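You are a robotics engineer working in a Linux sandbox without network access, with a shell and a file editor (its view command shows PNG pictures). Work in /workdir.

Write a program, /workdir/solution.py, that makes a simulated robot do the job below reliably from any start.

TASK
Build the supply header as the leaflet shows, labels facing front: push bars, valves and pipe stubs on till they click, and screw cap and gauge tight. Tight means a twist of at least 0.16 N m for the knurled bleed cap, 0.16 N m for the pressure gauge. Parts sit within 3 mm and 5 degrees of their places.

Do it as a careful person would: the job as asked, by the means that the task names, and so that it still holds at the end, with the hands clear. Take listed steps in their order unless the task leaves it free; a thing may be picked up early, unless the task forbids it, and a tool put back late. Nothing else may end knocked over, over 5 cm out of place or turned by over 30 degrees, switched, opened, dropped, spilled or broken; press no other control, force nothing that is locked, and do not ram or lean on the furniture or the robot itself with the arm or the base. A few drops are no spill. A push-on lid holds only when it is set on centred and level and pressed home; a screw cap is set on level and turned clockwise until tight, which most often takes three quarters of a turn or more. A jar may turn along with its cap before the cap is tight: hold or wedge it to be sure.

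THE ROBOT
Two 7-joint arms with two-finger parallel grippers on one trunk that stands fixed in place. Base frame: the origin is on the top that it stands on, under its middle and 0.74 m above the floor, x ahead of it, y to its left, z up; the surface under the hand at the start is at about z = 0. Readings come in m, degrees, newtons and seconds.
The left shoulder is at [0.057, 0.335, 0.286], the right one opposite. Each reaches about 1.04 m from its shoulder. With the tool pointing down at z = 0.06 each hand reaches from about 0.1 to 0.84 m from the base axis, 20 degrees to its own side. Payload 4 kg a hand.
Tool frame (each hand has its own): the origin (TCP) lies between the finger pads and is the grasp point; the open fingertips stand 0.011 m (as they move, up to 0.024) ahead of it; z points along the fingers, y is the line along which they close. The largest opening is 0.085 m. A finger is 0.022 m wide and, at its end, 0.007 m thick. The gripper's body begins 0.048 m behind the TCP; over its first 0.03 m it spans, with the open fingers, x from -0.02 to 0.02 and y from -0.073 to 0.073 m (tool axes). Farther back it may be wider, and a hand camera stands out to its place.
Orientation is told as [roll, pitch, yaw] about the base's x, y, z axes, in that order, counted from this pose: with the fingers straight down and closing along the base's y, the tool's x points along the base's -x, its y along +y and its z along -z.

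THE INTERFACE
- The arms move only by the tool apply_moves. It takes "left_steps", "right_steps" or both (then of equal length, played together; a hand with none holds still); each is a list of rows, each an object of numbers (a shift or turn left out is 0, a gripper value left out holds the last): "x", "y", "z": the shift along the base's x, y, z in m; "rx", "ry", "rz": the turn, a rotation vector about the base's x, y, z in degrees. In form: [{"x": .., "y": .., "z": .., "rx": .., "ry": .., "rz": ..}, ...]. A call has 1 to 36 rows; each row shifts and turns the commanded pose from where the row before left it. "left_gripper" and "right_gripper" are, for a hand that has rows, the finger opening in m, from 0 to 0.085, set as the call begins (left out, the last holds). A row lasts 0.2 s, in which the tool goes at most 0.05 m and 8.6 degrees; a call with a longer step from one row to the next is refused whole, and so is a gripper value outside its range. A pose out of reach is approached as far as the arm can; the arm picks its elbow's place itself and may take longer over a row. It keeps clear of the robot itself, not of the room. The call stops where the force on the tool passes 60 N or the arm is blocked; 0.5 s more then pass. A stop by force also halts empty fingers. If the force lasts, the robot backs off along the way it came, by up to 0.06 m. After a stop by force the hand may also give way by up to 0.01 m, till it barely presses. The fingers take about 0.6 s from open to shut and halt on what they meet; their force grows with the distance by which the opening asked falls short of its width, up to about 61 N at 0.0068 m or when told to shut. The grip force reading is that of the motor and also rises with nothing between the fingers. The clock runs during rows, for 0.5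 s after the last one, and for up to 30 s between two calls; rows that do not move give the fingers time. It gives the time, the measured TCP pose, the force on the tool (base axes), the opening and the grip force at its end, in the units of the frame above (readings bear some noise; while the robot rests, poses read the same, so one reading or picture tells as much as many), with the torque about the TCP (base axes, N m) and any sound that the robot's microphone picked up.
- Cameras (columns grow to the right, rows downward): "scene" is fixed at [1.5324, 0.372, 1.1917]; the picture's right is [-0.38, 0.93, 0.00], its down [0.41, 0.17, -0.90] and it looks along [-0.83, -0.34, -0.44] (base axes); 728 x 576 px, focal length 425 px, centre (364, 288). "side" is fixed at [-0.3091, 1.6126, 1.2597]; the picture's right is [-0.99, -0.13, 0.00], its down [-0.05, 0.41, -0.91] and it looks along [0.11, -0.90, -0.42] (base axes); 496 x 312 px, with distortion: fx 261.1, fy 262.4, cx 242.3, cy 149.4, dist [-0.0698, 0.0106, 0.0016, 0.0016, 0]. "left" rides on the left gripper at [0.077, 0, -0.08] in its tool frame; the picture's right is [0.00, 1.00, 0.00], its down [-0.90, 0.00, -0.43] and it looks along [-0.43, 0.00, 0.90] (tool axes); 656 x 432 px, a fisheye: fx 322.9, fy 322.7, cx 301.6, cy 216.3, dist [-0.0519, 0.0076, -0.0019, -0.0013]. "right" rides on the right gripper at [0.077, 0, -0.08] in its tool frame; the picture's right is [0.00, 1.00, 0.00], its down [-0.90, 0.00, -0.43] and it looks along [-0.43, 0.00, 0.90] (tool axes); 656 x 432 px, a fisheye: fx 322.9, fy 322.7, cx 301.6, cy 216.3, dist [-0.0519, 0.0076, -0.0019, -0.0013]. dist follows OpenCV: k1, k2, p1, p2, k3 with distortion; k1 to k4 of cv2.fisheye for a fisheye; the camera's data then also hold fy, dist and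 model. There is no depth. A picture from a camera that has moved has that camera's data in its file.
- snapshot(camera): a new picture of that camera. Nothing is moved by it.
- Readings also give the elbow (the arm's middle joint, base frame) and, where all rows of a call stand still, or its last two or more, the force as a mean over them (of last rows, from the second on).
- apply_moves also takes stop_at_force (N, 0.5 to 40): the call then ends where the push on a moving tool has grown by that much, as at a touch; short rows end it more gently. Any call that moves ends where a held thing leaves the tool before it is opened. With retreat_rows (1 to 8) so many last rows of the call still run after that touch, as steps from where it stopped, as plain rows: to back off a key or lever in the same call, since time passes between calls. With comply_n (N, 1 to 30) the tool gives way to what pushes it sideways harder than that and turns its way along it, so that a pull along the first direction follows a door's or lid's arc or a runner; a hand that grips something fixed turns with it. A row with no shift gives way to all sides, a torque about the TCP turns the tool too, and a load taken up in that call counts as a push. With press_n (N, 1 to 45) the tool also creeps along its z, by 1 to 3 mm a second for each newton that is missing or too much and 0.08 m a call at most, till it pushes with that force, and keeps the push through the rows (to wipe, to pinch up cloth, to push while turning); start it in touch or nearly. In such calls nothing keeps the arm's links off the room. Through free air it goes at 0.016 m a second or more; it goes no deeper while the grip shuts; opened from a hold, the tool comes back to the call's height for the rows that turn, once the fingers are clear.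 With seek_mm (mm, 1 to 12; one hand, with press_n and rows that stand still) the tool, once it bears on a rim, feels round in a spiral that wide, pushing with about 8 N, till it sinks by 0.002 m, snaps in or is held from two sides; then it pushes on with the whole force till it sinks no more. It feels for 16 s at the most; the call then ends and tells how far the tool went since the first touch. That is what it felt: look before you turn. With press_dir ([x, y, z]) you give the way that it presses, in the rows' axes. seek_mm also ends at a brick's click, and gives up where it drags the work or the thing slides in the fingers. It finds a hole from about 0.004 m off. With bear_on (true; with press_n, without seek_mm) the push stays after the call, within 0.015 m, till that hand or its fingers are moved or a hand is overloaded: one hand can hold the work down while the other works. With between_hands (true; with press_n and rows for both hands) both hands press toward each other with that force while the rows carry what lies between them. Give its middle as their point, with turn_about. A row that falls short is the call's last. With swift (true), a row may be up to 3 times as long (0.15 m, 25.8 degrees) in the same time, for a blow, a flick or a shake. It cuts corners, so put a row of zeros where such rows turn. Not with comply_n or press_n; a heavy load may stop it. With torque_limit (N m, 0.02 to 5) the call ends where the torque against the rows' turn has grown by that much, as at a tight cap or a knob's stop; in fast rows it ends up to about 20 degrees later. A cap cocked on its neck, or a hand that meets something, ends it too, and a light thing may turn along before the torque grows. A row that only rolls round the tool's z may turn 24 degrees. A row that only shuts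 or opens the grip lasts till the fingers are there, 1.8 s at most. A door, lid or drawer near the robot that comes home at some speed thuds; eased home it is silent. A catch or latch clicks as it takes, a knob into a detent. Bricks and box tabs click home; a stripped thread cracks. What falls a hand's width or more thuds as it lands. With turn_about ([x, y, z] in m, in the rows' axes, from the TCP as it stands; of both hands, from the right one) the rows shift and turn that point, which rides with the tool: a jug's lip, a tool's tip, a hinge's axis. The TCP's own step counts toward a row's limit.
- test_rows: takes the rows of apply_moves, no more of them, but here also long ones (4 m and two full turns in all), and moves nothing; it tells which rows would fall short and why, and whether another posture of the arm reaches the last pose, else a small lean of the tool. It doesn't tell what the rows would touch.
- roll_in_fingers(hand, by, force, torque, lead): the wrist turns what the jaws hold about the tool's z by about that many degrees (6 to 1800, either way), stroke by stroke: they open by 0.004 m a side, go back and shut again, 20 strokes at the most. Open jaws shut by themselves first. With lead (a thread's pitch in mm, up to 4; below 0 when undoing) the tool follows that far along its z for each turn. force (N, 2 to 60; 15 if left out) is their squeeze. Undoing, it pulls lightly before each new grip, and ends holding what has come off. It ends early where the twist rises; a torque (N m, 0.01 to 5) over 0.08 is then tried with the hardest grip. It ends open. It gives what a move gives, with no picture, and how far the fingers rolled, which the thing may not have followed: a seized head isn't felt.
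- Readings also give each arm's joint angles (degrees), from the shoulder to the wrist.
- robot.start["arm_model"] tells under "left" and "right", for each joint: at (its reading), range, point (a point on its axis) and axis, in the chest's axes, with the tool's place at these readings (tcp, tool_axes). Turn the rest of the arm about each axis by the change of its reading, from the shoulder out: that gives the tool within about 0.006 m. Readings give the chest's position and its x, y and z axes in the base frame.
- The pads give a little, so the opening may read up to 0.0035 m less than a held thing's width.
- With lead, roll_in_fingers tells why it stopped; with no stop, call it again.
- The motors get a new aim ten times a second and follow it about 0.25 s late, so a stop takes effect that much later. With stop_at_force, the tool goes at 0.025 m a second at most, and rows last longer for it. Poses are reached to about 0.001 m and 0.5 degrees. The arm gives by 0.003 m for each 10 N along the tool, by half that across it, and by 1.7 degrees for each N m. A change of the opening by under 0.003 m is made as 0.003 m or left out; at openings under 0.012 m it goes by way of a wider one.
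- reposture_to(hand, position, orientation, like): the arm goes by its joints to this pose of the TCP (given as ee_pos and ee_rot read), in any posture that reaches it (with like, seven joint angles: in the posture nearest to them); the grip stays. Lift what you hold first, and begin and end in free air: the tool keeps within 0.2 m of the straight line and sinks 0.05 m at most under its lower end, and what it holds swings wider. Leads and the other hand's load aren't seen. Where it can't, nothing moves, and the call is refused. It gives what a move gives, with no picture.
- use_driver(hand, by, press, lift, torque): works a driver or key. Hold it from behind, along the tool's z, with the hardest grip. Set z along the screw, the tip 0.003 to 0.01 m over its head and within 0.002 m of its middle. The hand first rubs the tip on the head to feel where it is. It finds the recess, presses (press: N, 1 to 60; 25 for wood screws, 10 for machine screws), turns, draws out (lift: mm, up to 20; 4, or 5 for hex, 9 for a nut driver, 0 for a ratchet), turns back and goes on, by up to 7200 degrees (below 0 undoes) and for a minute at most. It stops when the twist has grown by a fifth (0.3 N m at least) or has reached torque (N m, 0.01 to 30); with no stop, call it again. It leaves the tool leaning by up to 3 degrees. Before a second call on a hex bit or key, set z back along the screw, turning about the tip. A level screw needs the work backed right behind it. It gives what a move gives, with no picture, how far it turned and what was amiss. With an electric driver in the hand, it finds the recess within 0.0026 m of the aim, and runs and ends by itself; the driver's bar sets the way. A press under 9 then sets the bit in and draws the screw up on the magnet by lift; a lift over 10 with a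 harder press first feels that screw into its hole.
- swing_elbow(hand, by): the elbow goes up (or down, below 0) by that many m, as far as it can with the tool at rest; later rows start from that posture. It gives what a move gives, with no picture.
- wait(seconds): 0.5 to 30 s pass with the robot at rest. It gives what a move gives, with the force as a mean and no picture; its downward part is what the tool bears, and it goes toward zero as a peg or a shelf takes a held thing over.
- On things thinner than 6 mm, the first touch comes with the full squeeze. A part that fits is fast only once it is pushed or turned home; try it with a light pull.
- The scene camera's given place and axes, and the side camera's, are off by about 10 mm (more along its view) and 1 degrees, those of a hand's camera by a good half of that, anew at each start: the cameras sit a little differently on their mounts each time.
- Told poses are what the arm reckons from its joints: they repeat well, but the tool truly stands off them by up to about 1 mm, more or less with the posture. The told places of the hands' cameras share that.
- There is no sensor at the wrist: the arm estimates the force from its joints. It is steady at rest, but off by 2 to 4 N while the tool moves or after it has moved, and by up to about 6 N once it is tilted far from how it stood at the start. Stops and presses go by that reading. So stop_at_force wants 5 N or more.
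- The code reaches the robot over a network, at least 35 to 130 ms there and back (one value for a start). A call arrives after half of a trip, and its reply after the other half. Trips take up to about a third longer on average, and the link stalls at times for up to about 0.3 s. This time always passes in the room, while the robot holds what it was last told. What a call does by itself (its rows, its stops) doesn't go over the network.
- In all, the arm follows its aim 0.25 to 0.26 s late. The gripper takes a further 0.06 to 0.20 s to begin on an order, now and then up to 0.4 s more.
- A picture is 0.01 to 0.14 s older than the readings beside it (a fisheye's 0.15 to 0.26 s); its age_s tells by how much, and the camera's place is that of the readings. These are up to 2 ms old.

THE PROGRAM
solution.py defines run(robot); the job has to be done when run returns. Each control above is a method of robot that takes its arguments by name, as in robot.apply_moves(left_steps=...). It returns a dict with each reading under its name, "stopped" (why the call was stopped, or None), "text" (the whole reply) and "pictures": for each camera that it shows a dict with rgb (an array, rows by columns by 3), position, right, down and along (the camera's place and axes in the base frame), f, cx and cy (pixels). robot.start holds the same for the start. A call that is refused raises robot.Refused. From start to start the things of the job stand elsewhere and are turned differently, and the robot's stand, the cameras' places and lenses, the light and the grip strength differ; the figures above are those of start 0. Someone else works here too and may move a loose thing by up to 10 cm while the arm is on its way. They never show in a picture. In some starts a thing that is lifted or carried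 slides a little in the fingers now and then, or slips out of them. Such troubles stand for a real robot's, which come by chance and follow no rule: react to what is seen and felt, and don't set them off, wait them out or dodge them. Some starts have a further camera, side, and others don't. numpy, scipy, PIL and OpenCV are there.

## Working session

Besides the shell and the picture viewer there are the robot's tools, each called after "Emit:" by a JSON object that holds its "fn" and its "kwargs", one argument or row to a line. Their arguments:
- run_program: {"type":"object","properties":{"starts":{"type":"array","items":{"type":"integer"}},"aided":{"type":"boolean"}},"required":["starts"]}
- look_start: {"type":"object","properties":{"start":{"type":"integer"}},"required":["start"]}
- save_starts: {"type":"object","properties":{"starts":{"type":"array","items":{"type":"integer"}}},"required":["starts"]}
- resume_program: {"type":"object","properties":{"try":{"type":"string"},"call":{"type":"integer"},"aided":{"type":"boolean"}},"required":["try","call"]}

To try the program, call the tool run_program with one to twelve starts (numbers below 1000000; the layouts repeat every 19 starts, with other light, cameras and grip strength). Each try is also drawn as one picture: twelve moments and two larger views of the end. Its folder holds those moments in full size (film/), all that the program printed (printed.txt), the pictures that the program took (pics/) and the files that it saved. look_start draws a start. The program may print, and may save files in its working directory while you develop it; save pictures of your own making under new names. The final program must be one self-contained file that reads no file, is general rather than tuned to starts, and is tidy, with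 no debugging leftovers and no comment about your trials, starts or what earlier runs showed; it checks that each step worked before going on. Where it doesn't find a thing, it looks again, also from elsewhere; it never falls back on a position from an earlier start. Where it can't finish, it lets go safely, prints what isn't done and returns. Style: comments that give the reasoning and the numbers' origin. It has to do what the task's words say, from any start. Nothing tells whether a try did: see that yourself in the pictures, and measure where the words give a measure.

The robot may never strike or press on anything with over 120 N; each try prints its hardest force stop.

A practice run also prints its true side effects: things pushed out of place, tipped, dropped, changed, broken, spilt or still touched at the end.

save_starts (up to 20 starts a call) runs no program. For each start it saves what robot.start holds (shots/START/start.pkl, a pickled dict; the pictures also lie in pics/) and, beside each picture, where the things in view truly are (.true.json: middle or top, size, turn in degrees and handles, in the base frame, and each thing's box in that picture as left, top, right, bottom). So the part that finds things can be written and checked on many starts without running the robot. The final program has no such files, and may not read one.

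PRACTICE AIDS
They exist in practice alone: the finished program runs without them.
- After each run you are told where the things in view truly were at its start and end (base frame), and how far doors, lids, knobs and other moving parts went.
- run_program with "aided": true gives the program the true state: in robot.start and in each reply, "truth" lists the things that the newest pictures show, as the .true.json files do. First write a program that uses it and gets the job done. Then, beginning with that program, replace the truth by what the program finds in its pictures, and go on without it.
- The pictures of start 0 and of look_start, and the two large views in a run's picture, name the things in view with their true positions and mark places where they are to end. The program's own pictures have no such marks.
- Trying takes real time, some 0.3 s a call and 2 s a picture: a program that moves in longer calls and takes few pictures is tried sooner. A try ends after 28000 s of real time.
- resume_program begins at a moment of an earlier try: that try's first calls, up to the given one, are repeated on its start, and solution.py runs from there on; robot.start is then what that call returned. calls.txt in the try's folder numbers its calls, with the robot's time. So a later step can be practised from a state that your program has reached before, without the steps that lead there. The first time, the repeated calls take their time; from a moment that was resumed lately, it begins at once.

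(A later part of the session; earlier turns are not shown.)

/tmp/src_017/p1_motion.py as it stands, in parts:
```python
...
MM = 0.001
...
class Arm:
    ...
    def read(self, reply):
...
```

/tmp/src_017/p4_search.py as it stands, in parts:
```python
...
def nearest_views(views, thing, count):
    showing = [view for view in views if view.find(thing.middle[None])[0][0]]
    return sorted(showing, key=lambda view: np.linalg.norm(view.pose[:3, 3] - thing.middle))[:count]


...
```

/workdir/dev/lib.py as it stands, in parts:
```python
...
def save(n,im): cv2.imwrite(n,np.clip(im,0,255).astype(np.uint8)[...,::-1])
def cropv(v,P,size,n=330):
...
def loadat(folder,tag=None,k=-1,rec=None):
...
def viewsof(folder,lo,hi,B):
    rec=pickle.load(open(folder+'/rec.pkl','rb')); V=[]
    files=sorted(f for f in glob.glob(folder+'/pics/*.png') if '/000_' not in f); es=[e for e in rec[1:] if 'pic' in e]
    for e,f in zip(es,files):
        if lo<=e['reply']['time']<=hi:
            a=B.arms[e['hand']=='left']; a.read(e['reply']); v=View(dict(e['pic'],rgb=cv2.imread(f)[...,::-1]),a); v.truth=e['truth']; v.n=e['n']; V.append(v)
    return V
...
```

```bash
cd /workdir; cat src/p7_work.py
```

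```text
# ----------------------------------------------------------------------------------------------
# The work
# ----------------------------------------------------------------------------------------------

SCREWED = (CAP, GAUGE)
TIGHT = 0.35        # N m: twice what is asked, since the wrist's own estimate is off by up to 0.15
PITCH = 1.7         # mm: cap and gauge sink by 5 mm in their three turns


class Step:
    """One part of the header: it goes at this offset (mm) on the part of an earlier step, or on the board."""

    def __init__(self, kind, after, offset, entry):
        self.kind, self.after, self.offset = kind, after, shift(np.multiply(offset, MM))
        self.entry = entry * MM     # from the first overlap down to the seat
        self.part = None            # once it is fitted


def leaflet():
    """The steps in the leaflet's order."""
    bars = {hue: Step(BAR[hue], None, (x, 0, CLIP_FLOOR), 20) for hue, x in ROWS.items()}
    steps = [*bars.values(), Step(GAUGE, bars[BLUE], (0, NIPPLE, 31.6), 10), Step(CAP, bars[RED], (0, NIPPLE, 31.6), 10)]
    for hue in ROWS:
        # The valve beside the nipple comes first, while there is still room on its other side.
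        valves = [Step(VALVE[hue], bars[hue], (0, y, 31), 19) for y in SPIGOTS[::-1]]
        steps += valves + [Step(STUB[hue], valve, (0, 0, 34.6), 19.4) for valve in valves]
    return steps


class Fitter:
    """Carries out the moves, and checks each by what is seen, felt and heard."""

    def __init__(self, robot):
        self.robot, self.bench, self.steps = robot, Bench(robot), leaflet()
        self.move = None        # the move whose part is in the fingers
        self.held = None        # that part's pose in the tool's frame
        self.lifted = False

    def seat(self, step):
        return (step.after.part if step.after else self.bench.board).pose @ step.offset

    def due(self):
        """The steps that may come next: both bars, which are one step of the leaflet, or else the first one open."""
        steps = [step for step in self.steps if step.part is None]
        return [step for step in steps if step.after is None] or steps[:1]

    def survey(self):
        self.bench.survey([(step.kind, self.seat(step)) for step in self.due()] if self.bench.board else [])

    # ---- carrying

    def go(self, arm, goal, then=(), grip=None):
        part = self.move.part if self.move else None
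        load = [carry(self.held, part.shape.skin)] if part else []
        self.bench.use(arm)
        arm.travel(goal, safe_height(arm, arm.pose, goal, self.bench.relief(but=part), *load), then, grip)

    def check_grip(self, move):
        # The pads give by up to 3.5 mm, and a valve that is held by its side may roll its handle away.
        give = 13.5 if move.part.kind in VALVE.values() and not move.grasp.firm else 4.5
        if not -give * MM < move.arm.opening - move.grasp.width < 2 * MM:
            raise Trouble(f"the {move.part.kind.name} is not in the fingers as it should be")

    def descend(self, move, tool):
        if move.arm.touch(tool, 10)["stopped"]:
            raise Trouble(f"the fingers met something on the way down to the {move.part.kind.name}")

    def approach(self, move, opening):
        """Goes above the part and gives the tool's pose at it, or None if it is so far off that the plan is void."""
        part, start = move.part, move.tools[0]
        self.go(move.arm, raised(start, HOVER), move.path, grip=opening)
        view = self.bench.look(move.arm)
        P(note(self, 'take', part))
        self.bench.confirm(view, part.middle, but=part)
        self.bench.locate(part, view)
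        tool = part.pose @ inverse(move.origin) @ start
        return tool if close(start, tool, 4, 6) else None

    def take(self, move, tool):
        arm, part = move.arm, move.part
        self.descend(move, tool)
        arm.grip(0)
        P('  grip', fmt(tool, arm.pose), round(1e3 * (arm.opening - move.grasp.width), 1))
        self.check_grip(move)
        self.move, self.held, self.lifted, move.origin = move, inverse(arm.pose) @ part.pose, False, part.pose
        # Closing has centred the part between the pads.
        self.held[1, 3] = (inverse(tool) @ part.pose)[1, 3]

    def feel_out(self, view):
        """Finds in a picture whether the part has slid along the pads or swung between them."""
        arm, part = self.move.arm, self.move.part
        part.pose = arm.pose @ self.held
        P(note(self, 'hand', part))
        P('  hand', inhand(self, view))
        seen, pads = Part(part.kind, part.pose), arm.pose @ shift(0, 0, 0.015)
        edges = fit(seen, self.bench.things(but=part), [view], (0.3, 0.3, 5, 0.3, 8, 1), (8, 4, 2, 2), pads)
        # Seen from one side only, less than this can't be told from the error of the fit.
        if edges > 0.5 and not close(pads, seen.pose @ inverse(part.pose) @ pads, 3, 5):
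            P('  SLID')
            part.pose, self.held = seen.pose, inverse(arm.pose) @ seen.pose

    def tool_for(self, pose, planned):
        """The tool's pose that has the held part at this pose; where its turn is of no matter, as planned."""
        kind = self.move.part.kind
        if kind.round or (kind in VALVE.values() and not self.move.grasp.firm):
            pose = pose @ turn("z", heading((inverse(pose) @ planned @ self.held)[:3, 0]))
        return pose @ inverse(self.held)

    def bring(self, pose, planned, above):
        """Carries the part to so far above this pose, and gives the picture from there."""
        arm = self.move.arm
        self.lifted = True
        arm.rise(LIFT)
        tool = self.tool_for(pose, planned)
        P(maydrop(self, raised(tool, above)))
        self.go(arm, raised(tool, above), [tool])
        view = self.bench.look(arm)
        self.check_grip(self.move)
        self.feel_out(view)
        return view

    def lower(self, tool, force):
        """Goes down to this pose or till it meets that force, and tells how far above the pose it ends.

        A move ends up to 1 mm and 0.5 degrees off. What that comes to at the part's foot is made good
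        on the way, by shifting alone: small turns only trade one joint's stiction for another's.
        """
        arm, foot = self.move.arm, self.held[:3, 3]
        arm.touch(shift(carry(tool, foot) - carry(arm.pose, foot)) @ arm.pose, force)
        return arm.pose[2, 3] - tool[2, 3]

    def let_go(self):
        move, self.move = self.move, None
        move.arm.grip(move.grasp.opening)
        move.arm.rise(HOVER)

    def put_down(self, pose, planned):
        arm, part = self.move.arm, self.move.part
        self.bench.confirm(self.bring(pose, planned, 0.03), pose[:3, 3], but=part)
        tool = self.tool_for(pose, planned)
        arm.move([raised(tool, 0.012)], stride=0.015)
        if self.lower(raised(tool, -2 * MM), 7) > 0.012:
            raise Trouble(f"the {part.kind.name} met something as it was put down")
        P('  down', fmt(tool, arm.pose), arm.force)
        part.pose, part.measured = tool @ self.held, False
        self.let_go()

    def tip_up(self):
        move = self.move
        offset = move.arm.pose @ inverse(move.tools[0])
        move.arm.move([offset @ tool for tool in move.tools[1:]])
        P('  tipped', move.arm.force, move.arm.opening, glance(self, move))
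        move.part.pose, move.part.measured = moved_to(move.goal, carry(offset, move.goal[:3, 3])), False
        move.part.pose[2, 3] = move.goal[2, 3]
        self.let_go()

    def shove(self, move, tool):
        self.descend(move, tool)
        move.arm.touch(shift(tool[:3, 3] - move.tools[0][:3, 3]) @ move.tools[-1], 12)
        P('  shoved', fmt(tool, move.arm.pose), move.arm.force)
        # Back by a little, so as not to lift or tip the part on the way up.
        back = tool[:3, 3] - move.arm.pose[:3, 3]
        move.arm.move([shift(back * min(1, 4 * MM / (np.linalg.norm(back) + MM))) @ move.arm.pose])
        move.arm.rise(HOVER)
        self.survey()

    # ---- fitting

    def enter(self, step):
        """Lowers the part into its clips, onto its spigot or into its socket, as far as it goes freely."""
        arm, part, planned = self.move.arm, self.move.part, self.move.tools[-1]
        self.bench.sight_header(self.bring(self.seat(step), planned, step.entry + 0.025), but=part)
        tool = self.tool_for(self.seat(step), planned)
        arm.move([raised(tool, step.entry + 0.013)], stride=0.01)
        self.lower(raised(tool, step.entry + 3 * MM), 7)
        P('  above', fmt(tool, arm.pose), offseat(self, step))
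        arm.clicked = False
        self.lower(raised(tool, -MM), 7)
        P('  touch', fmt(tool, arm.pose), arm.force)
        # Stopped within 2.5 mm of the first overlap, it stands on a rim and has to feel its way in.
        if arm.pose[2, 3] - tool[2, 3] > step.entry - 2.5 * MM:
            arm.press(10, rows=4, seek_mm=3)
            P('  SEEK', fmt(tool, arm.pose), arm.force)
            self.check_grip(self.move)
            if arm.pose[2, 3] - tool[2, 3] > step.entry - 2.5 * MM:
                raise Trouble(f"the {part.kind.name} does not go in")
            arm.move([moved_to(tool, arm.pose[:3, 3])])
        self.check_grip(self.move)
        self.lifted = False

    def is_fast(self):
        """A light pull, well over the heaviest part's 4 N."""
        arm, pose = self.move.arm, self.move.arm.pose
        fast = arm.touch(raised(pose, 0.012), 9)["stopped"]
        arm.touch(pose, 7)
        self.check_grip(self.move)
        return bool(fast)

    def click_home(self, step):
        move, arm = self.move, self.move.arm
        arm.clicked = False
        was_fast = on_seat(move.part, self.seat(step)) and self.is_fast()
        if not was_fast:
            self.enter(step)
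        seated = self.tool_for(self.seat(step), arm.pose)
        # From 25 to 40 N on, by the grip's strength, the fingers slide down the part instead.
        for force in (32, 40):
            if not arm.clicked and arm.pose[2, 3] > seated[2, 3] - 4 * MM:
                arm.press(force)
                P('  press', force, arm.clicked, fmt(seated, arm.pose), arm.force)
        move.part.pose = self.seat(step)
        self.let_go()
        if not arm.clicked:
            arm = self.push_on_top(move.part)
        if not (arm.clicked or was_fast):
            raise Trouble(f"the {step.kind.name} did not click")

    def push_on_top(self, part):
        """With shut fingertips, which can't slide; on a bar they fit between the middle spigots."""
        top = part.pose[2, 3] + (26 * MM if part.kind in BAR.values() else part.shape.corners[:, 2].max())
        relief, place = self.bench.relief(), [*part.pose[:2, 3], top + fingertip(0)]
        tools = [tool_pose(place, yaw) for yaw in range(0, 360, 30)]
        arm, tool = handiest([(crowding(relief, carry(raised(tool, 5 * MM), hand_shape(0).skin)), tool)
                              for tool in tools], self.bench)
        self.go(arm, raised(tool, 0.05), [tool], grip=0)
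        arm.clicked = False
        arm.touch(raised(tool, -MM), 7)
        arm.press(45, rows=15)
        P('  TOP', arm.clicked, fmt(tool, arm.pose), arm.force)
        arm.rise(HOVER)
        return arm

    def roll(self, arm, degrees):
        """Screws on, stroke by stroke; tells how far, and whether that ended at the torque."""
        reply = arm.read(self.robot.roll_in_fingers(hand=arm.name, by=degrees, force=20, torque=TIGHT,
                                                    lead=PITCH * np.sign(degrees)))
        P('  roll', round(1e3 * arm.pose[2, 3], 1), [line for line in reply["text"].split("\n") if line.startswith(("fingers", "strokes", "stopped", "heard"))])
        return float(reply["text"].split("fingers rolled:")[1].split()[0]), "torque asked for" in reply["text"]

    def screw_tight(self, step):
        arm, part = self.move.arm, self.move.part
        if on_seat(part, self.seat(step)) and self.is_fast():
            # An earlier attempt has left it cocked or loose, so it comes off first.
            for _ in range(2):
                self.roll(arm, -700)
                arm.grip(0)
        self.enter(step)
        arm.press(6, rows=4)
        # One call ends after some two and a half turns, and it takes about three.
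        turned, tight = 0, False
        for _ in range(4):
            if not tight:
                degrees, tight = self.roll(arm, 1800)
                turned += degrees
        part.pose = self.seat(step)
        self.let_go()
        if not tight or turned < 600:
            raise Trouble(f"the {step.kind.name} " + ("jams on its thread" if tight else "does not get tight"))

    def look_over(self, part, valve):
        """A picture of the header from above this part, and from the front if a valve's handle is to be seen."""
        arm = next(arm for arm in self.bench.arms if not arm.parked)
        if valve:
            place = np.r_[part.pose[:2, 3], max(part.corners[:, 2].max() + 0.05, 0.17)]
            arm, tool = handiest([((yaw / 45) ** 2 + abs(pitch) / 15 + 30 * up, tool_pose(place + up * UP, yaw, pitch))
                                  for yaw in range(-45, 46, 15) for pitch in (0, 12) for up in (0, 0.03)], self.bench)
            self.go(arm, tool, grip=0.06)
        view = self.bench.look(arm)
        P(note(self, 'inspect', part))
        return view

    def inspect(self, step, part):
        """Checks in a picture that the part is down on its seat, and turns its valve's handle to the front."""
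        valve = part if step.kind in VALVE.values() else step.after.part if step.kind in STUB.values() else None
        for tries_left in (2, 1, 0):
            view = self.look_over(part, valve)
            self.bench.sight_header(view, but=part)
            part.pose = self.seat(step)
            colours, height, _ = self.bench.measure(part, view)
            P('  inspect', round(colours, 2), round(height * 1e3, 1), offseat(self, step, part))
            # From above, a slim part's height is seen to about 5 mm only; the click or the turns tell the rest.
            if colours < 0.3 or height > (3 if step.after is None else 8) * MM:
                raise Trouble(f"the {step.kind.name} is not down on its seat")
            yaw = self.bench.measure(valve, view)[2] if valve else 0
            P('  yaw', round(yaw, 1), errors([valve])) if valve else 0
            # Of the 5 degrees allowed, one goes to the measurement and, before its stub is on, one to that.
            if abs(yaw) < (2.2 if part is valve else 3.2) or not tries_left:
                return
            self.turn_handle(valve, -yaw)

    def turn_handle(self, valve, yaw):
        move = cheapest(turnings(valve, yaw, self.bench), self.bench)
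        if move is None:
            raise Trouble(f"no hand gets at the {valve.kind.name} to turn it")
        arm, tool = move.arm, move.tools[0]
        self.go(arm, raised(tool, HOVER + 0.02), move.path, grip=move.grasp.opening)
        self.descend(move, tool)
        arm.grip(0)
        P('  TURN', describe(move), round(1e3 * (arm.opening - move.grasp.width), 1))
        arm.move([move.tools[-1] @ inverse(tool) @ arm.pose])
        arm.grip(move.grasp.opening)
        arm.rise(HOVER + 0.02)

    def install(self, step):
        # The longest way has three moves before the fitting one, and each may have to be planned twice.
        for _ in range(8):
            move = choose_move(step.kind, self.seat(step), self.bench)
            P(step.kind.name, describe(move))
            tool = self.approach(move, move.grasp.opening if move.grasp else 0)
            if tool is None:
                continue
            if move.how == SHOVE:
                self.shove(move, tool)
                continue
            self.take(move, tool)
            if move.how == SET_DOWN:
                self.put_down(move.goal, move.tools[-1])
            elif move.how == TIP_UP:
                self.tip_up()
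            else:
                (self.screw_tight if step.kind in SCREWED else self.click_home)(step)
                self.inspect(step, move.part)
                self.bench.loose.remove(move.part)
                self.bench.fitted.append(move.part)
                step.part = move.part
                return
        raise Trouble(f"the {step.kind.name} gets no nearer to its seat")

    # ---- trouble

    def put_aside(self):
        """A part that is still held goes back to where it came from, or else to some free place."""
        move, bench = self.move, self.bench
        key = bench.arms.index(move.arm), grasps(move.part.kind).index(move.grasp)
        places = [place for place in resting_places(move.part.kind, bench, bench.relief(but=move.part)) if key in place.tools]
        places = sorted(places, key=lambda place: place.costs[key])[:4]
        for pose, tool in [(move.origin, move.tools[0])] + [(place.pose, place.tools[key]) for place in places]:
            try:
                return self.put_down(pose, tool)
            except Trouble as trouble:
                P('  ASIDE', trouble)
                if not self.holding():
                    return
        # Not from a height, at least: down till it bears on whatever is there.
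        for _ in range(3):
            if move.arm.touch(raised(move.arm.pose, -0.15), 7)["stopped"]:
                return

    def holding(self):
        if not (self.move and self.lifted):
            return False
        self.move.arm.read(self.robot.wait(seconds=0.5))
        return self.move.arm.opening > 5 * MM

    def recover(self):
        """Leaves both hands empty and clear."""
        if self.holding():
            self.put_aside()
        self.move = None
        for arm in self.bench.arms:
            if arm.pose[2, 3] < 0.2:
                arm.grip(arm.opening + 12 * MM * (arm.opening > 5 * MM))
                arm.rows([{"z": 0.015}] * 5)

    def build(self):
        """Any trouble is met by a new look at everything; a step gets six attempts."""
        seen, attempts = False, 0
        while self.due():
            try:
                if not seen:
                    self.survey()
                    seen = True
                # A bar that stands goes first, which makes room for the other.
                upright = [part.kind for part in self.bench.loose if part.pose[2, 2] > 0.9]
                self.install(max(self.due(), key=lambda step: step.kind in upright))
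                attempts = 0
            except (Trouble, self.robot.Refused) as trouble:
                P('TROUBLE', trouble)
                seen, attempts = False, attempts + 1
                self.recover()
                if attempts == 6:
                    raise


def run(robot):
    fitter = Fitter(robot)
    try:
        fitter.build()
    except (Trouble, robot.Refused) as trouble:
        print(f"Stopped: {trouble}. Not fitted:", ", ".join(step.kind.name for step in fitter.steps if step.part is None))
    for arm in fitter.bench.arms:
        try:
            arm.park()
        except Trouble as trouble:
            print(f"Not parked: {trouble}")
```

```bash
cd /workdir; cat dev/build.py dev/common.py dev/tail.py dev/m_drop.py dev/lib.py; cat /tmp/s7.py
```

```text
import sys,glob,re
parts=''.join(open(f).read() for f in sorted(glob.glob('/workdir/src/p[0-9]*.py')))
if sys.argv[1]=='final':
    s=''.join(l for l in parts.splitlines(True) if not re.match(r'\s*P\(',l))
else:
    s=parts+open('/workdir/dev/common.py').read()+('' if sys.argv[1]=='dev' else open('/workdir/dev/'+sys.argv[1]+'.py').read())+open('/workdir/dev/tail.py').read()
compile(s,'solution.py','exec'); open('/workdir/solution.py','w').write(s); print(len(s.splitlines()),'lines')

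import pickle, time
LOG=open('log.txt','w'); T0=time.time(); NOW=[0.0]; TRUTH={}; REC=[]
def P(*a):
    if a[0] is not None: print('%6.1f'%NOW[0],*a,file=LOG,flush=True)
def brief(k):
    o=[]
    for n,v in k.items():
        if n.endswith('_steps'):
            s=np.array([[r.get(c,0) for c in('x','y','z','rx','ry','rz')] for r in v]).sum(0)
            o.append(f"{n[0]}x{len(v)}{np.round(s*[1e3,1e3,1e3,1,1,1],1).tolist()}")
        else: o.append(f"{n}={np.round(v,3).tolist() if not isinstance(v,(str,bool)) else v}")
    return ' '.join(o)
class Spy:
    "records calls; hides the truth from the program"
    def __init__(s,r):
        s.r=r; s.Refused=r.Refused; s.start=dict(r.start); s.n=0; s.f=open('trace.txt','w'); s.last=r.start
        s.truth=s.start.pop('truth',None); REC.append(dict(start=s.start,truth=s.truth))
    def __getattr__(s,name):
        def call(**k):
            s.n+=1
            try: r=getattr(s.r,name)(**k)
            except s.Refused as e: print(s.n,name,brief(k),'REFUSED',e,file=s.f,flush=True); raise
            if 'truth' in r: s.truth=r.pop('truth')
            if s.n%40==0: pickle.dump(REC,open('rec.pkl','wb'))
            t=''
            if 'time' in r:
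                NOW[0]=r['time']; s.last=r; h=k.get('hand') or ('left' if 'left_steps' in k else 'right' if 'right_steps' in k else None)
                if h: t=f"p{np.round(np.array(r[h+'_ee_pos'])*1e3,1).tolist()} r{r[h+'_ee_rot']} F{r.get(h+'_mean force',r[h+'_wrist_force'])} T{r[h+'_torque']} w{r[h+'_grip_width']}"
            keys=('left_','right_','time','chest')
            x=' | '.join(l for l in r['text'].split('\n') if not l.startswith(keys)) if name!='snapshot' else ''
            print(s.n,'%.1f'%NOW[0],name,brief(k),'->',t,x[:420],file=s.f,flush=True)
            if name=='snapshot':
                c=k['camera']; REC.append(dict(n=s.n,hand=c,pic={a:b for a,b in r['pictures'][c].items() if a!='rgb'},reply={a:b for a,b in s.last.items() if a not in('pictures','text')},truth=s.truth))
            return r
        return call
def kindof(n):
    c=RED if ('red' in n or 'hot' in n) else BLUE
    return BAR[c] if 'bar' in n else VALVE[c] if 'valve' in n else STUB[c] if 'stub' in n else CAP if 'cap' in n else GAUGE
def fmt(a,b):
    d=between(a,b); return '(%.1f %.1f %.1f|%.1f %.1f %.1f)'%(*(d[:3]*1e3),*np.degrees(d[3:]))
def truthof(part,pose=None):
    m=carry(part.pose if pose is None else pose,part.shape.middle); c=[t for t in (SPY.truth or []) if kindof(t['name']) is part.kind]
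    return min(c,key=lambda t:np.linalg.norm(m-t['centre'])) if c else None
def err1(part,pose):
    t=truthof(part,pose)
    if t is None: return '?'
    e=(np.array(t['centre'])-carry(pose,part.shape.middle))*1e3; dy=0 if part.kind.round or t['tilt']>5 else wrapped(t['yaw']+90-heading(pose[:3,0]))
    return 'true(%.1f %.1f %.1f|yaw %.1f tilt %d/%.0f)'%(*e,dy,t['tilt'],angle(pose[:3,2],UP))
def errors(parts):
    if len(parts)==1: return err1(parts[0],parts[0].pose)
    return [(p.kind.name,p.middle.round(3).tolist()) for p in parts if p.kind is not RACK and p.pose[2,2]<.9]
def offseat(F,step,part=None):
    if part is not None: return err1(part,F.seat(step))
    return err1(F.move.part,F.move.arm.pose@F.held)
def inhand(F,view):
    arm,part=F.move.arm,F.move.part; pads=arm.pose@shift(0,0,.015); o=Part(part.kind,part.pose); others=F.bench.things(but=part)
    c=agreement(part,others,[view]); e=fit(o,others,[view],(.3,.3,5,.3,8,1),(8,4,2,2),pads)
    return 'col %.2f loose %.2f '%(c,e)+fmt(inverse(pads)@part.pose@shift(part.shape.middle),inverse(pads)@o.pose@shift(part.shape.middle))+' '+err1(part,part.pose)
def glance(F,m):
    F.bench.look(m.arm); m.part.pose=m.arm.pose@F.held; return err1(m.part,m.part.pose)
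def note(F,tag,part):
    B=F.bench; T=B.things()
    REC[-1].update(tag=tag,things=[(t.kind.name,t.pose.copy()) for t in T],index=T.index(part),nfitted=len(B.fitted),held=None if F.held is None else F.held.copy(),mount={a.name:a.mount for a in B.arms},grey={a.name:a.grey for a in B.arms})
def describe(m):
    a,b=m.tools[0],m.tools[-1]
    if m.how in(SHOVE,TURN): return f"{m.arm.name} cost {m.cost:.1f} {'SHOVE' if m.how==SHOVE else 'TURN'} from {m.part.middle.round(3).tolist()} lean {angle(a[:3,2],-UP):.0f} yaw {yaw_and_lean(a)[0]:.0f} at {(a[:3,3]*1e3).round()} by {((b-a)[:3,3]*1e3).round()}"
    return f"{m.arm.name} cost {m.cost:.1f} from {m.part.middle.round(3).tolist()} lean {angle(a[:3,2],-UP):.0f}/{angle(b[:3,2],-UP):.0f} yaw {yaw_and_lean(a)[0]:.0f}/{yaw_and_lean(b)[0]:.0f} w {m.grasp.width*1e3:.0f} tip {carry(m.grasp.pose,np.array([0,0,.024]))[2]*1e3:.0f} "+('seat' if m.how==FIT else f"{'TIP' if m.how==TIP_UP else 'to'} {m.goal[:3,3].round(2).tolist()} up {m.goal[2,2]:.0f}")
def maydrop(F,goal): pass

_run=run
def run(robot):
    global SPY
    SPY=Spy(robot)
    try: _run(SPY)
    finally:
        pickle.dump(REC,open('rec.pkl','wb')); P('real',round(time.time()-T0))

# ---- practice only: fault injection
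RNG=None; DROPPED=set()
def maydrop(F,goal):
    m=F.move; key=sum(s.part is not None for s in F.steps)
    if key in DROPPED or m.how!=FIT: return
    DROPPED.add(key)
    if RNG.random()>(.25 if m.part.kind in BAR.values() else .5 if m.part.kind in SCREWED else .33): return
    arm=m.arm; h=safe_height(arm,arm.pose,goal,F.bench.relief(but=m.part),carry(F.held,m.part.shape.skin))
    a,b=arm.aloft(arm.pose,h),arm.aloft(goal,h)
    for lw in(False,True):
        path=[a]+arm.arc(a,b,lw)
        if arm.follow(path,arm.joints,3): break
    else: return
    rows=arm.rows_through(path,.045); k=int(RNG.random()*len(rows))
    if k>34: arm.rows(rows[:k-34]); rows=rows[k-34:]; k=34
    if k: arm.rows(rows[:k])
    arm.rows((rows[k:k+2]+[{}])[:2],grip=m.grasp.opening); p=arm.pose[:3,3].round(3)
    arm.grip(0); raise Trouble(f'INJECTED DROP of {m.part.kind.name} at {p}')
_inspect=Fitter.inspect
def inspect(F,step,part):
    valve=part if step.kind in VALVE.values() else step.after.part if step.kind in STUB.values() else None
    key=('i',id(step))
    if key not in DROPPED:
        DROPPED.add(key); r=RNG.random()
        if valve and r<.2: P('INJECTED TURN'); F.turn_handle(valve,RNG.choice([-7,7]))
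        elif r>(.88 if step.kind in SCREWED else .96): raise Trouble('INJECTED DOUBT')
    return _inspect(F,step,part)
Fitter.inspect=inspect
_press=Arm.press
def press(arm,force,**k):
    if force==32 and RNG.random()<.06: arm.skip=True; P('INJECTED NO PRESS')
    if force in(32,40) and getattr(arm,'skip',0):
        arm.skip=force==32; return
    return _press(arm,force,**k)
Arm.press=press
_build=Fitter.build
def build(F):
    global RNG
    RNG=np.random.default_rng(int(F.robot.start['pictures']['left']['rgb'].sum()))
    while F.due():
        try: _build(F)
        except Trouble as t:
            s=F.due()[0]; P('GIVEN UP',s.kind.name,t); print('given up',s.kind.name,t)
            if s.after is None or NOW[0]>2600: raise
            F.steps=[x for x in F.steps if x is not s and x.after is not s]
Fitter.build=build
_survey=Bench.survey
def survey(B,seats):
    if NOW[0]>2900: raise KeyError('time')
    _survey(B,seats)
    T=B.things(); REC[-1].update(tag='survey',things=[(t.kind.name,t.pose.copy()) for t in T],index=0,nfitted=len(B.fitted),held=None,mount={a.name:a.mount for a in B.arms},grey={a.name:a.grey for a in B.arms},seats=[(k.name,s) for k,s in seats])
    P('  lying',[(t['name'],t['centre'],t['tilt']) for t in SPY.truth or [] if t['tilt']>5], 'due',sum(len(g) for g in GROUPS)-len(B.fitted))
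Bench.survey=survey
import sys,pickle,time,glob,json
sys.path.insert(0,'/workdir/dev')
import cam as oldcam
for f in sorted(glob.glob('/workdir/src/p[0-9]*.py')): exec(compile(open(f).read(),f,'exec'))
exec(open('/workdir/dev/dims.py').read())
class FakeArm:
    def __init__(s,name,mount): s.name=name; s.mount=np.array(mount,float); s.grey=None; s.pose=np.eye(4); s.opening=.085
def save(n,im): cv2.imwrite(n,np.clip(im,0,255).astype(np.uint8)[...,::-1])
def cropv(v,P,size,n=330):
    d=np.asarray(P)-v.pose[:3,3]; d/=np.linalg.norm(d); ex=np.cross(d,[0,0,1.]); ex/=np.linalg.norm(ex); ey=np.cross(d,ex)
    a,b=np.meshgrid(*[((np.arange(n)+.5)/n-.5)*size]*2)
    uv=v.pixels(P+a[...,None]*ex+b[...,None]*ey).astype(np.float32)
    im=np.clip(cv2.remap(v.image,uv[...,0],uv[...,1],cv2.INTER_CUBIC),0,255).astype(np.uint8)
    eye=v.pose[:3,3]
    def to(Q):
        r=Q-eye; r=r*(np.linalg.norm(P-eye)/(r@d))[:,None]+eye-P
        return (np.c_[r@ex,r@ey]/size+.5)*n-.5
    return im,to
def dots(im,uv,c):
    for p in uv: cv2.circle(im,tuple(int(x) for x in np.round(p*16)),12,c,-1,cv2.LINE_AA,4)
def allrays(v,step=1):
    H,W=v.image.shape[:2]; uv=np.stack(np.meshgrid(np.arange(0,W,step),np.arange(0,H,step)),-1).astype(float)
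    a=(uv-v.centre)/v.focal; d=np.linalg.norm(a,axis=-1)+1e-9; t=d.copy()
    for i in range(12): t=d/np.polyval(v.lens,np.minimum(t,1.2)**2)
    return uv,np.concatenate([a*(np.sin(t)/d)[...,None],np.cos(t)[...,None]],-1)@v.pose[:3,:3].T
PAL=[(128,128,128),(225,190,140),(200,170,0),(255,110,0),(230,0,40),(0,60,255),(0,0,0),(0,220,220)]
def scatter(D,name,n=2500):
    im=np.full((700,1500,3),255,np.uint8)
    def A(d): return np.c_[(d[:,0]+1.2)/3.2*740,690-(d[:,1]+2)/3.4*690]
    def B(d): return np.c_[760+(d[:,0]-d[:,1]+2)/4.8*740,690-(d[:,2]+2.6)/3.4*690]
    for t in np.arange(-2.5,3,.5):
        x=int((t+1.2)/3.2*740); y=int(690-(t+2)/3.4*690)
        if 0<=x<740: im[:,x]=225; cv2.putText(im,str(t),(x,695),0,.4,(0,0,0))
        if 0<=y<700: im[y,:740]=225; cv2.putText(im,str(t),(0,y),0,.4,(0,0,0))
        x=int(760+(t+2)/4.8*740); y=int(690-(t+2.6)/3.4*690)
        if 760<=x<1500: im[:,x]=225; cv2.putText(im,str(t),(x,695),0,.4,(0,0,0))
        if 0<=y<700: im[y,760:]=225; cv2.putText(im,str(t),(760,y),0,.4,(0,0,0))
    for k,d in D.items():
        d=d[np.random.permutation(len(d))[:n]]; dots(im,A(d),PAL[k]); dots(im,B(d),PAL[k])
    save(name,im)
def P(*a): pass
def loadsurvey(n,run='011'):
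    d=pickle.load(open(f'/workdir/runs/{run}_start{n}/log.pkl','rb')); arms={k:FakeArm(k,np.zeros(6)) for k in('left','right')}; V=[]
    for e in d['views']:
        a=arms[e['hand']]; a.pose=e['pose']; a.opening=e['opening']; V.append(View(e['pic'],a))
    return V,arms,d['start']['truth']
def kindof(n):
    c=RED if ('red' in n or 'hot' in n) else BLUE
    return BAR[c] if 'bar' in n else VALVE[c] if 'valve' in n else STUB[c] if 'stub' in n else CAP if 'cap' in n else GAUGE
def compare(parts,T):
    out=[]
    for t in T:
        k=kindof(t['name']); c=[p for p in parts if p.kind is k]
        if not c: out.append(k.name+' MISSING'); continue
        p=min(c,key=lambda p:np.linalg.norm(p.middle-t['centre'])); e=(p.middle-t['centre'])*1e3
        tilt=angle(p.pose[:3,2],UP); dy=0 if k.round or t['tilt']>5 else wrapped(heading(p.pose[:3,0])-90-t['yaw'])
        out.append((k.name,np.abs(e[:2]).max().round(1),round(dy,1),round(tilt-t['tilt'])))
    return out
def loadrec(folder):
    rec=pickle.load(open(folder+'/rec.pkl','rb'))
    class Rb: start=rec[0]['start']
    arms={k:Arm(Rb,k) for k in('right','left')}; V=[]
    files=sorted(f for f in glob.glob(folder+'/pics/*.png') if '/000_' not in f); es=[e for e in rec[1:] if 'pic' in e]
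    for e,f in zip(es,files):
        a=arms[e['hand']]; a.read(e['reply']); assert e['hand'] in f
        v=View(dict(e['pic'],rgb=cv2.imread(f)[...,::-1]),a); v.n=e['n']; v.truth=e['truth']; V.append(v)
    return V,arms,rec[0]['truth'],rec
KINDS={k.name:k for k in [BOARD,RACK,CAP,GAUGE,*BAR.values(),*VALVE.values(),*STUB.values()]}
def loadany(f):
    V,arms,T,rec=loadrec(f) if int(f[5:8])>11 else (*loadsurvey(int(f[-3:])),0)
    d=pickle.load(open(f+'/found.pkl','rb'))
    for k,a in arms.items(): a.mount=d['mount'][k]; a.grey=d['grey'][k]
    for v in V: v.place()
    return V,arms,T,[Part(KINDS[n],p) for n,p in d['parts'] if n in KINDS]
def truerack(T):
    S=[t for t in T if 'stub' in t['name']]; return shift(*np.mean([t['centre'][:2] for t in S],0),0)@turn('z',S[0]['yaw']+90)
def trueparts(T,found):
    out=[p for p in found if p.kind is BOARD]
    for t in T:
        k=kindof(t['name'])
        if t['tilt']<5: out.append(Part(k,shift(*t['centre'][:2],0)@turn('z',t['yaw']+90)@k.rests[0]))
        else: out+=[p for p in found if p.kind is k and np.linalg.norm(p.middle-t['centre'])<.004]
    return out
def errors(*a): return ''
def loadbench(f):
    V,arms,T,found=loadany(f); rec=pickle.load(open(f+'/rec.pkl','rb'))
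    class Rb: start=rec[0]['start']
    B=Bench(Rb); B.board=found[0]; B.loose=found[1:]; B.clutter=pickle.load(open(f+'/found.pkl','rb'))['H']
    return B,V,T
def loadat(folder,tag=None,k=-1,rec=None):
    "bench as noted at a tagged snapshot"
    rec=rec or pickle.load(open(folder+'/rec.pkl','rb'))
    class Rb: start=rec[0]['start']
    files=sorted(f for f in glob.glob(folder+'/pics/*.png') if '/000_' not in f); es=[e for e in rec[1:] if 'pic' in e]
    out=[]
    for e,f in zip(es,files):
        if 'tag' in e and (tag is None or e['tag']==tag): out.append((e,f))
    def make(e,f):
        B=Bench(Rb); T=[Part(KINDS[n],p) for n,p in e['things']]; B.board=T[0]; B.fitted=T[1:1+e['nfitted']]; B.loose=T[1+e['nfitted']:]
        for a in B.arms: a.mount=e['mount'][a.name]; a.grey=e['grey'][a.name]; a.read(e['reply'])
        a=B.arms[e['hand']=='left']; v=View(dict(e['pic'],rgb=cv2.imread(f)[...,::-1]),a); v.truth=e['truth']; v.n=e['n']; v.file=f
        return B,v,T[e['index']],e
    return (make(*x) for x in out) if k is None else make(*out[k])
def viewsof(folder,lo,hi,B):
    rec=pickle.load(open(folder+'/rec.pkl','rb')); V=[]
    files=sorted(f for f in glob.glob(folder+'/pics/*.png') if '/000_' not in f); es=[e for e in rec[1:] if 'pic' in e]
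    for e,f in zip(es,files):
        if lo<=e['reply']['time']<=hi:
            a=B.arms[e['hand']=='left']; a.read(e['reply']); v=View(dict(e['pic'],rgb=cv2.imread(f)[...,::-1]),a); v.truth=e['truth']; v.n=e['n']; V.append(v)
    return V
def heightmap(R,y,name,marks=(),w=.42):
    H=R.maps[0]; i0,j0=np.int32((np.array([0,y-w])-R.CORNER)/R.CELL); i1,j1=np.int32((np.array([.62,y+w])-R.CORNER)/R.CELL)
    im=cv2.applyColorMap(np.uint8(np.clip(np.sqrt(H[i0:i1,j0:j1]/.28),0,1)*255),cv2.COLORMAP_JET)[::-1,::-1]; im=cv2.resize(im,None,fx=2,fy=2,interpolation=0)
    for p in marks: cv2.circle(im,(int((y+w-p[1])/.001),int((.62-p[0])/.001)),1,(255,255,255),-1)
    if name: cv2.imwrite(name,im)
    return im
import re,sys,glob
run=sys.argv[1]
for f in sorted(glob.glob(f'/workdir/runs/{run}_*/log.txt')):
    if len(sys.argv)>2 and f.split('start')[1][:-8] not in sys.argv[2:]: continue
    print('==',f.split('start')[1][:-8]); cur=None; L=open(f).read().split('\n'); out=[]
    for l in L:
        if not l: continue
        t=l.split()[0]; s=l[7:].strip()
        if 'INJECTED DROP' in s or 'left the tool' in s:
            if cur: print('  ',' '.join(cur))
            m=re.search(r'of (.*) at \[(.*)\]',s); cur=[t[:-2],(m[1] if m else 'REAL SLIP')]; first=True; continue
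        if cur is None: continue
        if s.startswith('lying'):
            T=eval(s[6:s.rindex(']')+1].replace('np.float64','')); k=cur[1].split()[-1]
            c=[x for x in T if k in x[0]]
            if first: cur.append(str([([round(v*1e3) for v in x[1]],x[2]) for x in c]).replace(' ',''))
            first=False; cur.append('|')
        elif s.startswith('TROUBLE'):
            for a,b in(('to be seen','unseen'),('got to its','noplan'),('no longer','gone'),('met something on','met'),('not in the fingers','grip'),('not go in','notin'),('no way','noway'),('nearer','loop'),('DOUBT','doubt'),('put down','putmet')):
                if a in s: cur.append(b); break
            else: cur.append('?'+s[8:60])
        elif s.startswith('GIVEN'): cur.append('FAIL'); print('  ',' '.join(cur)); cur=None
        elif ' cost ' in s and not s.startswith('TURN'):
            cur.append('H' if 'SHOVE' in s else 'F' if s.endswith('seat') else 'T' if 'TIP' in s else 'S')
        elif s.startswith('inspect'): cur.append('ok'); print('  ',' '.join(cur)); cur=None
    if cur: print('  ',' '.join(cur),'...')
```

```bash
cd /workdir; python3 /tmp/s7.py 017 | cut -c1-260
```

```text
== 134
   417 gauge [([349,93,18],180)] | S S F grip | F ok
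   850 bleed cap [([302,227,9],180)] | noplan | F notin | F notin | F notin | F notin FAIL
   1863 red stub [([339,55,8],89)] | F ok
   2115 red stub [([444,106,8],89)] | S F ok
   2685 blue stub [] | noplan | noplan | noplan ...
== 137
   171 gauge [([339,9,18],180)] | S S gone | S gone | S gone | S gone | S gone FAIL
   1050 red valve [([412,394,12],91)] | S
   1175 REAL SLIP [] | S F F ok
   1504 blue valve [([202,565,14],91)] | F ok
   1685 REAL SLIP [] | F ok
   1898 blue valve [([330,596,12],91)] | S F
   2052 REAL SLIP [] | H | S F ok
== 138
   1209 red valve [([435,650,12],91)] | F ok
   1696 red valve [([450,565,12],91)] | S S F ok
   1952 red stub [([273,270,26],89)] | S F ok
   2243 blue valve [([229,648,12],91)] | F ok
   2554 blue stub [] | F ok
== 139
   125 blue bar [([416,269,13],90),([222,64,40],57)] | S T F ok
   1053 red stub [([-4,245,8],89)] | F ok
   2190 blue valve [([311,315,12],91)] | S F ok
   2462 blue stub [([-12,247,8],89),([139,33,8],89)] | F doubt | F ok
   2881 blue stub [([-12,247,8],89),([399,40,8],89)] | S noway ...
== 142
   172 gauge [([289,131,21],92)] | S S F ok
   490 bleed cap [] | noplan | noplan | F ok
   1066 red stub [([464,198,8],89)] | F ok
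   1349 red stub [([458,464,8],89)] | S F ok
   1730 blue valve [([264,726,12],91)] | S F ok
   1913 blue stub [([286,391,26],89)] | noplan | noplan | noplan | noplan | noplan FAIL
== 144
   204 red bar [] | F
   331 REAL SLIP [] | F ok
   611 gauge [([466,-247,18],65)] | S F ok
   889 bleed cap [] | F notin | noplan | F notin | noplan | noplan FAIL
   1931 red stub [] | noplan | noplan | noplan | noplan | noplan FAIL
   2559 REAL SLIP [] | F ok
   2752 blue valve [] | S F ok
   3047 blue stub ...
== 149
   154 blue bar [([442,69,13],90)] | S T F F ok
   608 red valve [([413,261,12],91),([342,517,12],91)] | F ok
   1172 red stub [([470,116,8],89)] | H | H | H | noplan | noplan | S S F ok
   1982 blue valve [([233,481,12],91)] | S F ok
   2235 blue valve [([408,440,18],90)] | F ok
   2466 blue stub [([274,82,43],56)] | noplan | S F noway | F ok
== 152
   445 red valve [([466,411,12],91),([130,562,12],91)] | F ok
   851 red stub [([159,237,8],89)] | noplan | noplan | noplan | noplan | noplan FAIL
   1656 blue stub [([159,237,8],89)] | F ok
   1804 blue stub [([159,237,8],89),([90,78,21],114)] | F ok
== 154
   112 blue bar [([419,540,13],90),([283,393,31],90)] | S T T H H | H | H | H | loop | H | H | H | H | H | H | H | H | loop | H | H | H | H | H | H | H | H | loop | H ...
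== 155
   170 gauge [([396,19,18],180)] | S S gone | S noway | S gone | S F ok
   788 bleed cap [([309,44,9],180)] | F notin | noplan | noplan | noplan | noplan FAIL
   1490 red valve [([361,493,12],91),([213,532,12],91)] | F ok
   1838 blue valve [([213,527,12],91),([221,626,12],91)] | F ok
   2193 blue valve [([213,527,12],91),([260,408,36],90)] | H | noplan | noplan | noplan | noplan FAIL
== 162
   123 red bar [([364,104,37],77),([425,-46,13],90)] | H | H | unseen | unseen | unseen | unseen | unseen FAIL
== 167
   197 gauge [([336,-155,21],91)] | H | H | H | S
   710 REAL SLIP [] | S F ok
   997 bleed cap [([325,-158,9],180)] | noplan | noplan | noplan | noplan | noplan FAIL
   1734 red valve [([309,219,12],91),([340,373,12],91)] | S F ok
   2100 red valve [([422,182,12],91)] | S F ok
   2359 red stub [] | F ok
```

```bash
cd /workdir; grep -h -E "TURN|TOP|DOUBT|SLID|ASIDE|NO PRESS|tour:" runs/017_*/log.txt | cut -c1-170 | wc -l; for s in 134 137 138 139 142 144 149 152 154 155 162 167; do echo == $s; grep -E "TOP|DOUBT|SLID|ASIDE|NO PRESS|tour:|no way" runs/017_start$s/log.txt | cut -c1-150; done
```

```text
105
== 134
 145.1 TROUBLE INJECTED DOUBT
2371.8 INJECTED NO PRESS
== 137
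== 138
 400.1 TROUBLE INJECTED DOUBT
 642.9 TROUBLE left arm: no way to [0.308 0.317 0.116]
 649.4   ASIDE left arm: a pose was out of reach
 651.3   ASIDE left arm: a pose was out of reach
 653.1   ASIDE left arm: a pose was out of reach
 654.9   ASIDE left arm: a pose was out of reach
 656.7   ASIDE left arm: a pose was out of reach
1363.3 TROUBLE INJECTED DOUBT
1502.4   TOP False (-0.2 0.3 -0.4|-0.2 -0.1 0.1) [-7.72 -3.36 41.36]
1523.8 TROUBLE left arm: no way to [0.434 0.651 0.106]
2070.0   SLID
== 139
 830.2 INJECTED NO PRESS
 845.1   TOP True (-0.2 -0.4 0.1|0.5 0.6 -0.1) [-1.32  2.83 16.65]
 927.4   SLID
2615.4 TROUBLE INJECTED DOUBT
2752.0   TOP False (0.9 3.3 0.1|0.9 -0.3 0.1) [-3.64 -6.27 40.09]
3010.7 TROUBLE right arm: no way to [ 0.415 -0.021  0.082]
3020.3   ASIDE right arm: a pose was out of reach
3022.3   ASIDE right arm: a pose was out of reach
3024.3   ASIDE right arm: a pose was out of reach
3026.2   ASIDE right arm: a pose was out of reach
3028.3   ASIDE right arm: a pose was out of reach
== 142
== 144
 122.9 INJECTED NO PRESS
 134.5   TOP True (-0.0 0.6 -0.1|-0.1 -0.0 -0.1) [-4.71  5.57 41.08]
1640.8 TROUBLE INJECTED DOUBT
1766.7   TOP False (-0.6 0.9 -0.8|-0.1 0.0 -0.1) [-7.07  7.47 41.08]
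1795.8 INJECTED NO PRESS
1807.3   TOP True (-0.1 -0.1 -0.6|-0.2 0.4 0.2) [-6.64  4.38 39.42]
2715.2   SLID
== 149
1861.5   SLID
2723.3 TROUBLE left arm: no way to [0.222 0.172 0.211]
2854.9   TOP False (0.2 3.0 -0.5|0.7 -0.2 0.1) [-1.51 -9.71 39.15]
== 152
1935.6   SLID
== 154
== 155
 412.8 TROUBLE left arm: no way to [0.422 0.034 0.106]
2064.1 TROUBLE left arm: no way to [0.408 0.596 0.125]
== 162
== 167
 126.4 INJECTED NO PRESS
 139.9   TOP True (0.0 1.0 1.0|0.2 0.1 0.3) [-6.29  8.27 40.64]
1673.5 INJECTED NO PRESS
1686.0   TOP True (0.7 -0.2 0.5|-0.2 -0.1 0.1) [-4.28  5.83 38.15]
2265.8 INJECTED NO PRESS
2280.8   TOP True (0.5 -0.2 0.5|0.0 -0.4 0.1) [-5.41  4.96 38.82]
```

```bash
cd /workdir; cat /tmp/t23.py; grep -v -E "^ *[0-9.]+     [a-z]" runs/017_start134/log.txt | awk '$1>845 && $1<1100' | cut -c1-200
```

```text
exec(open('/workdir/dev/lib.py').read())
f='runs/016_start133'
B,v,p,e=loadat(f,'take')
V=viewsof(f,910,1360,B); y=B.board.middle[1]
c=Cloud(V[:13],(0.0,y-.55,0),(0.56,y+.55,0.08),0.0035)
known=[t for t in B.things() if t is not p]
q=search(c,V[:13],[VALVE[BLUE]],known,True)[0]
ims=[]
for v in nearest_views(V,q,16)[::2]:
    im,to=cropv(v,q.middle,.09,240); a=im.copy(); dots(a,to(v.outline(q,known)[0]),(0,255,0)); ims.append(im if len(ims)%2 else a)
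save('/tmp/a.png',np.vstack([np.hstack(ims[:4]),np.hstack(ims[4:8])]))
print([t for t in V[-1].truth if 'valve' in t['name'] and t['tilt']>5], q.pose.round(3))
 845.9   grip (1.2 -0.1 -0.0|0.1 0.1 0.3) -0.3
 850.6 TROUBLE INJECTED DROP of bleed cap at [0.309 0.317 0.12 ]
 922.2   perched? bleed cap 0.63 0.61
 922.2 survey 14 []
 922.2   lying [('knurled bleed cap', [0.302, 0.227, 0.009], 180)] due 14
 922.2 TROUBLE no bleed cap can be got to its seat
1012.3   perched? bleed cap 0.37 0.9
1012.3 survey 14 []
1012.3   lying [('knurled bleed cap', [0.302, 0.227, 0.009], 180)] due 14
1012.3 bleed cap left cost 4.0 from [0.302, 0.227, 0.009] lean 0/0 yaw 92/-180 w 28 tip 2 seat
1052.6   locate 0.88 0.9 (-1.0 0.5 0.1|-0.0 -0.0 0.0) true(1.2 -0.7 0.1|yaw 0.0 tilt 180/0)
1057.7   grip (-0.7 1.1 0.5|0.2 0.1 -0.0) -0.3
1063.4   hand col 0.91 loose 0.35 (0.1 -0.2 -1.1|-0.0 1.5 -0.1) true(1.6 0.7 0.5|yaw 0.0 tilt 180/0)
1063.4   header 0.68 (-2.1 -0.1 0.3|-0.0 0.0 -0.0)
1066.0   above (-0.4 -0.4 12.7|-0.2 0.2 -0.1) true(1.8 0.7 0.2|yaw 0.0 tilt 180/0)
1067.0   touch (-0.1 -0.6 10.8|-0.2 0.2 -0.1) [ 0.2 -0.7  1.8]
1084.0   SEEK (-1.5 3.0 10.5|-0.2 0.1 0.4) [-0.3  -0.62  8.12]
1084.0 TROUBLE the bleed cap does not go in
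1093.5   hand col 0.87 loose 0.74 (0.2 -0.1 -2.3|0.0 2.2 -0.0) true(1.3 -0.3 0.3|yaw 0.0 tilt 180/0)
1096.1   down (0.5 0.5 -0.3|-0.2 0.1 0.2) [-0.6  0.2  2.4]
```

```bash
cd /workdir; grep -v -E "^ *[0-9.]+     [a-z]" runs/017_start137/log.txt | awk '$1>165 && $1<700' | cut -c1-220
```

```text
 166.2   grip (0.2 0.3 -0.1|0.0 0.1 0.0) -0.1
 171.9 TROUBLE INJECTED DROP of gauge at [0.223 0.217 0.131]
 242.6   perched? gauge 0.06 0.2
 242.6 survey 15 [('gauge', [0.34, 0.008, 0.017])]
 242.6   lying [('pressure gauge', [0.339, 0.009, 0.018], 180)] due 15
 242.6 gauge left cost 24.8 from [0.34, 0.008, 0.017] lean 60/30 yaw 74/150 w 42 tip 21 to [0.33, 0.03, 0.02] up 0
 279.5   locate 0.72 0.89 (-0.7 1.0 -0.1|0.0 -0.0 0.7) true(-0.5 -0.4 0.7|yaw 0.0 tilt 180/180)
 284.7   grip (0.3 0.7 -0.4|-0.1 -0.3 -0.1) -0.1
 293.0   hand col 0.88 loose 0.60 (-0.5 0.1 2.2|0.0 4.9 0.4) true(0.0 0.0 -1.2|yaw 0.0 tilt 90/90)
 295.6   down (-0.4 -0.0 1.0|0.0 0.2 0.2) [ 2.2 -2.   2. ]
 298.4 gauge right cost 13.5 from [0.31, 0.04, 0.021] lean 30/60 yaw -30/-165 w 42 tip 14 to [0.39, 0.06, 0.0] up 1
 319.6   locate 0.9 0.29 (3.2 7.1 -0.2|-0.0 -0.0 0.4) true(-0.1 -0.9 0.4|yaw 0.0 tilt 92/90)
 319.6 TROUBLE the gauge is no longer where it was
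 383.5   perched? gauge 0.03 0.23
 383.5 survey 15 [('gauge', [0.313, 0.047, 0.021])]
 383.5   lying [('pressure gauge', [0.313, 0.046, 0.021], 92)] due 15
 383.5 gauge right cost 13.5 from [0.313, 0.047, 0.021] lean 30/60 yaw -30/-165 w 42 tip 14 to [0.39, 0.06, 0.0] up 1
 430.3   locate 0.87 0.3 (0.4 0.2 -0.1|-0.0 -0.0 0.2) true(-0.2 -0.7 0.3|yaw 0.0 tilt 92/90)
 430.3 TROUBLE the gauge is no longer where it was
 494.1   perched? gauge 0.05 0.21
 494.1 survey 15 [('gauge', [0.313, 0.046, 0.021])]
 494.1   lying [('pressure gauge', [0.313, 0.046, 0.021], 92)] due 15
 494.1 gauge right cost 13.4 from [0.313, 0.046, 0.021] lean 30/60 yaw -29/-165 w 42 tip 14 to [0.37, 0.04, 0.0] up 1
 544.6   locate 0.88 0.3 (-0.3 0.4 -0.1|-0.0 -0.0 -0.1) true(0.2 -0.9 0.4|yaw 0.0 tilt 92/90)
 544.6 TROUBLE the gauge is no longer where it was
 603.5   perched? gauge 0.04 0.23
 603.5 survey 15 [('gauge', [0.313, 0.047, 0.021])]
 603.5   lying [('pressure gauge', [0.313, 0.046, 0.021], 92)] due 15
 603.5 gauge right cost 13.4 from [0.313, 0.047, 0.021] lean 30/60 yaw -30/-165 w 42 tip 14 to [0.37, 0.04, 0.0] up 1
 650.4   locate 0.88 0.3 (0.2 0.4 -0.2|-0.0 -0.0 0.4) true(0.1 -0.9 0.4|yaw 0.0 tilt 92/90)
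 650.4 TROUBLE the gauge is no longer where it was
```

```bash
cd /workdir; cat > /tmp/v1.py <<'E'
# v1.py run start t0 t1 name-or-xyz [size] : close-ups
exec(open('/workdir/dev/lib.py').read())
run,st,t0,t1,what=sys.argv[1:6]; size=float(sys.argv[6]) if len(sys.argv)>6 else .08; N=int(sys.argv[7]) if len(sys.argv)>7 else 8
f=f'runs/{run}_start{st}'
B,v,p,e=loadat(f,'take',0)
V=viewsof(f,float(t0),float(t1),B)
if ',' in what: c=np.array(eval(what))*MM
else: c=np.array([t for t in V[-1].truth if what in t['name']][0]['centre'])
print(c,len(V))
class T: middle=c
ims=[cropv(v,c,size,240)[0] for v in nearest_views(V,T,N)]
ims+=[ims[0]*0]*(N-len(ims))
save('/tmp/a.png',np.vstack([np.hstack(ims[i:i+4]) for i in range(0,N,4)]))
E
export OMP_NUM_THREADS=1 OPENBLAS_NUM_THREADS=1
python3 /tmp/v1.py 017 134 850 1060 cap .06; cp /tmp/a.png /tmp/a1.png; python3 /tmp/v1.py 017 134 0 120 cap .06 4; cp /tmp/a.png /tmp/a2.png;  python3 /tmp/v1.py 017 137 300 440 gauge .09 4; cp /tmp/a.png /tmp/a3.png; python3 /tmp/v1.py 017 144 895 1060 cap .09 4; python3 -c "
import cv2,numpy as np
cv2.imwrite('/tmp/a.png',np.vstack([cv2.imread('/tmp/%s.png'%n) for n in('a1','a2','a3','a')]))"
```

```text
[0.302 0.227 0.009] 27
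[0.296 0.188 0.009] 15
[0.313 0.046 0.021] 15Traceback (most recent call last):
  File "/tmp/v1.py", line 8, in <module>
    else: c=np.array([t for t in V[-1].truth if what in t['name']][0]['centre'])
                     ~~~~~~~~~~~~~~~~~~~~~~~~~~~~~~~~~~~~~~~~~~~~~^^^
IndexError: list index out of range
```

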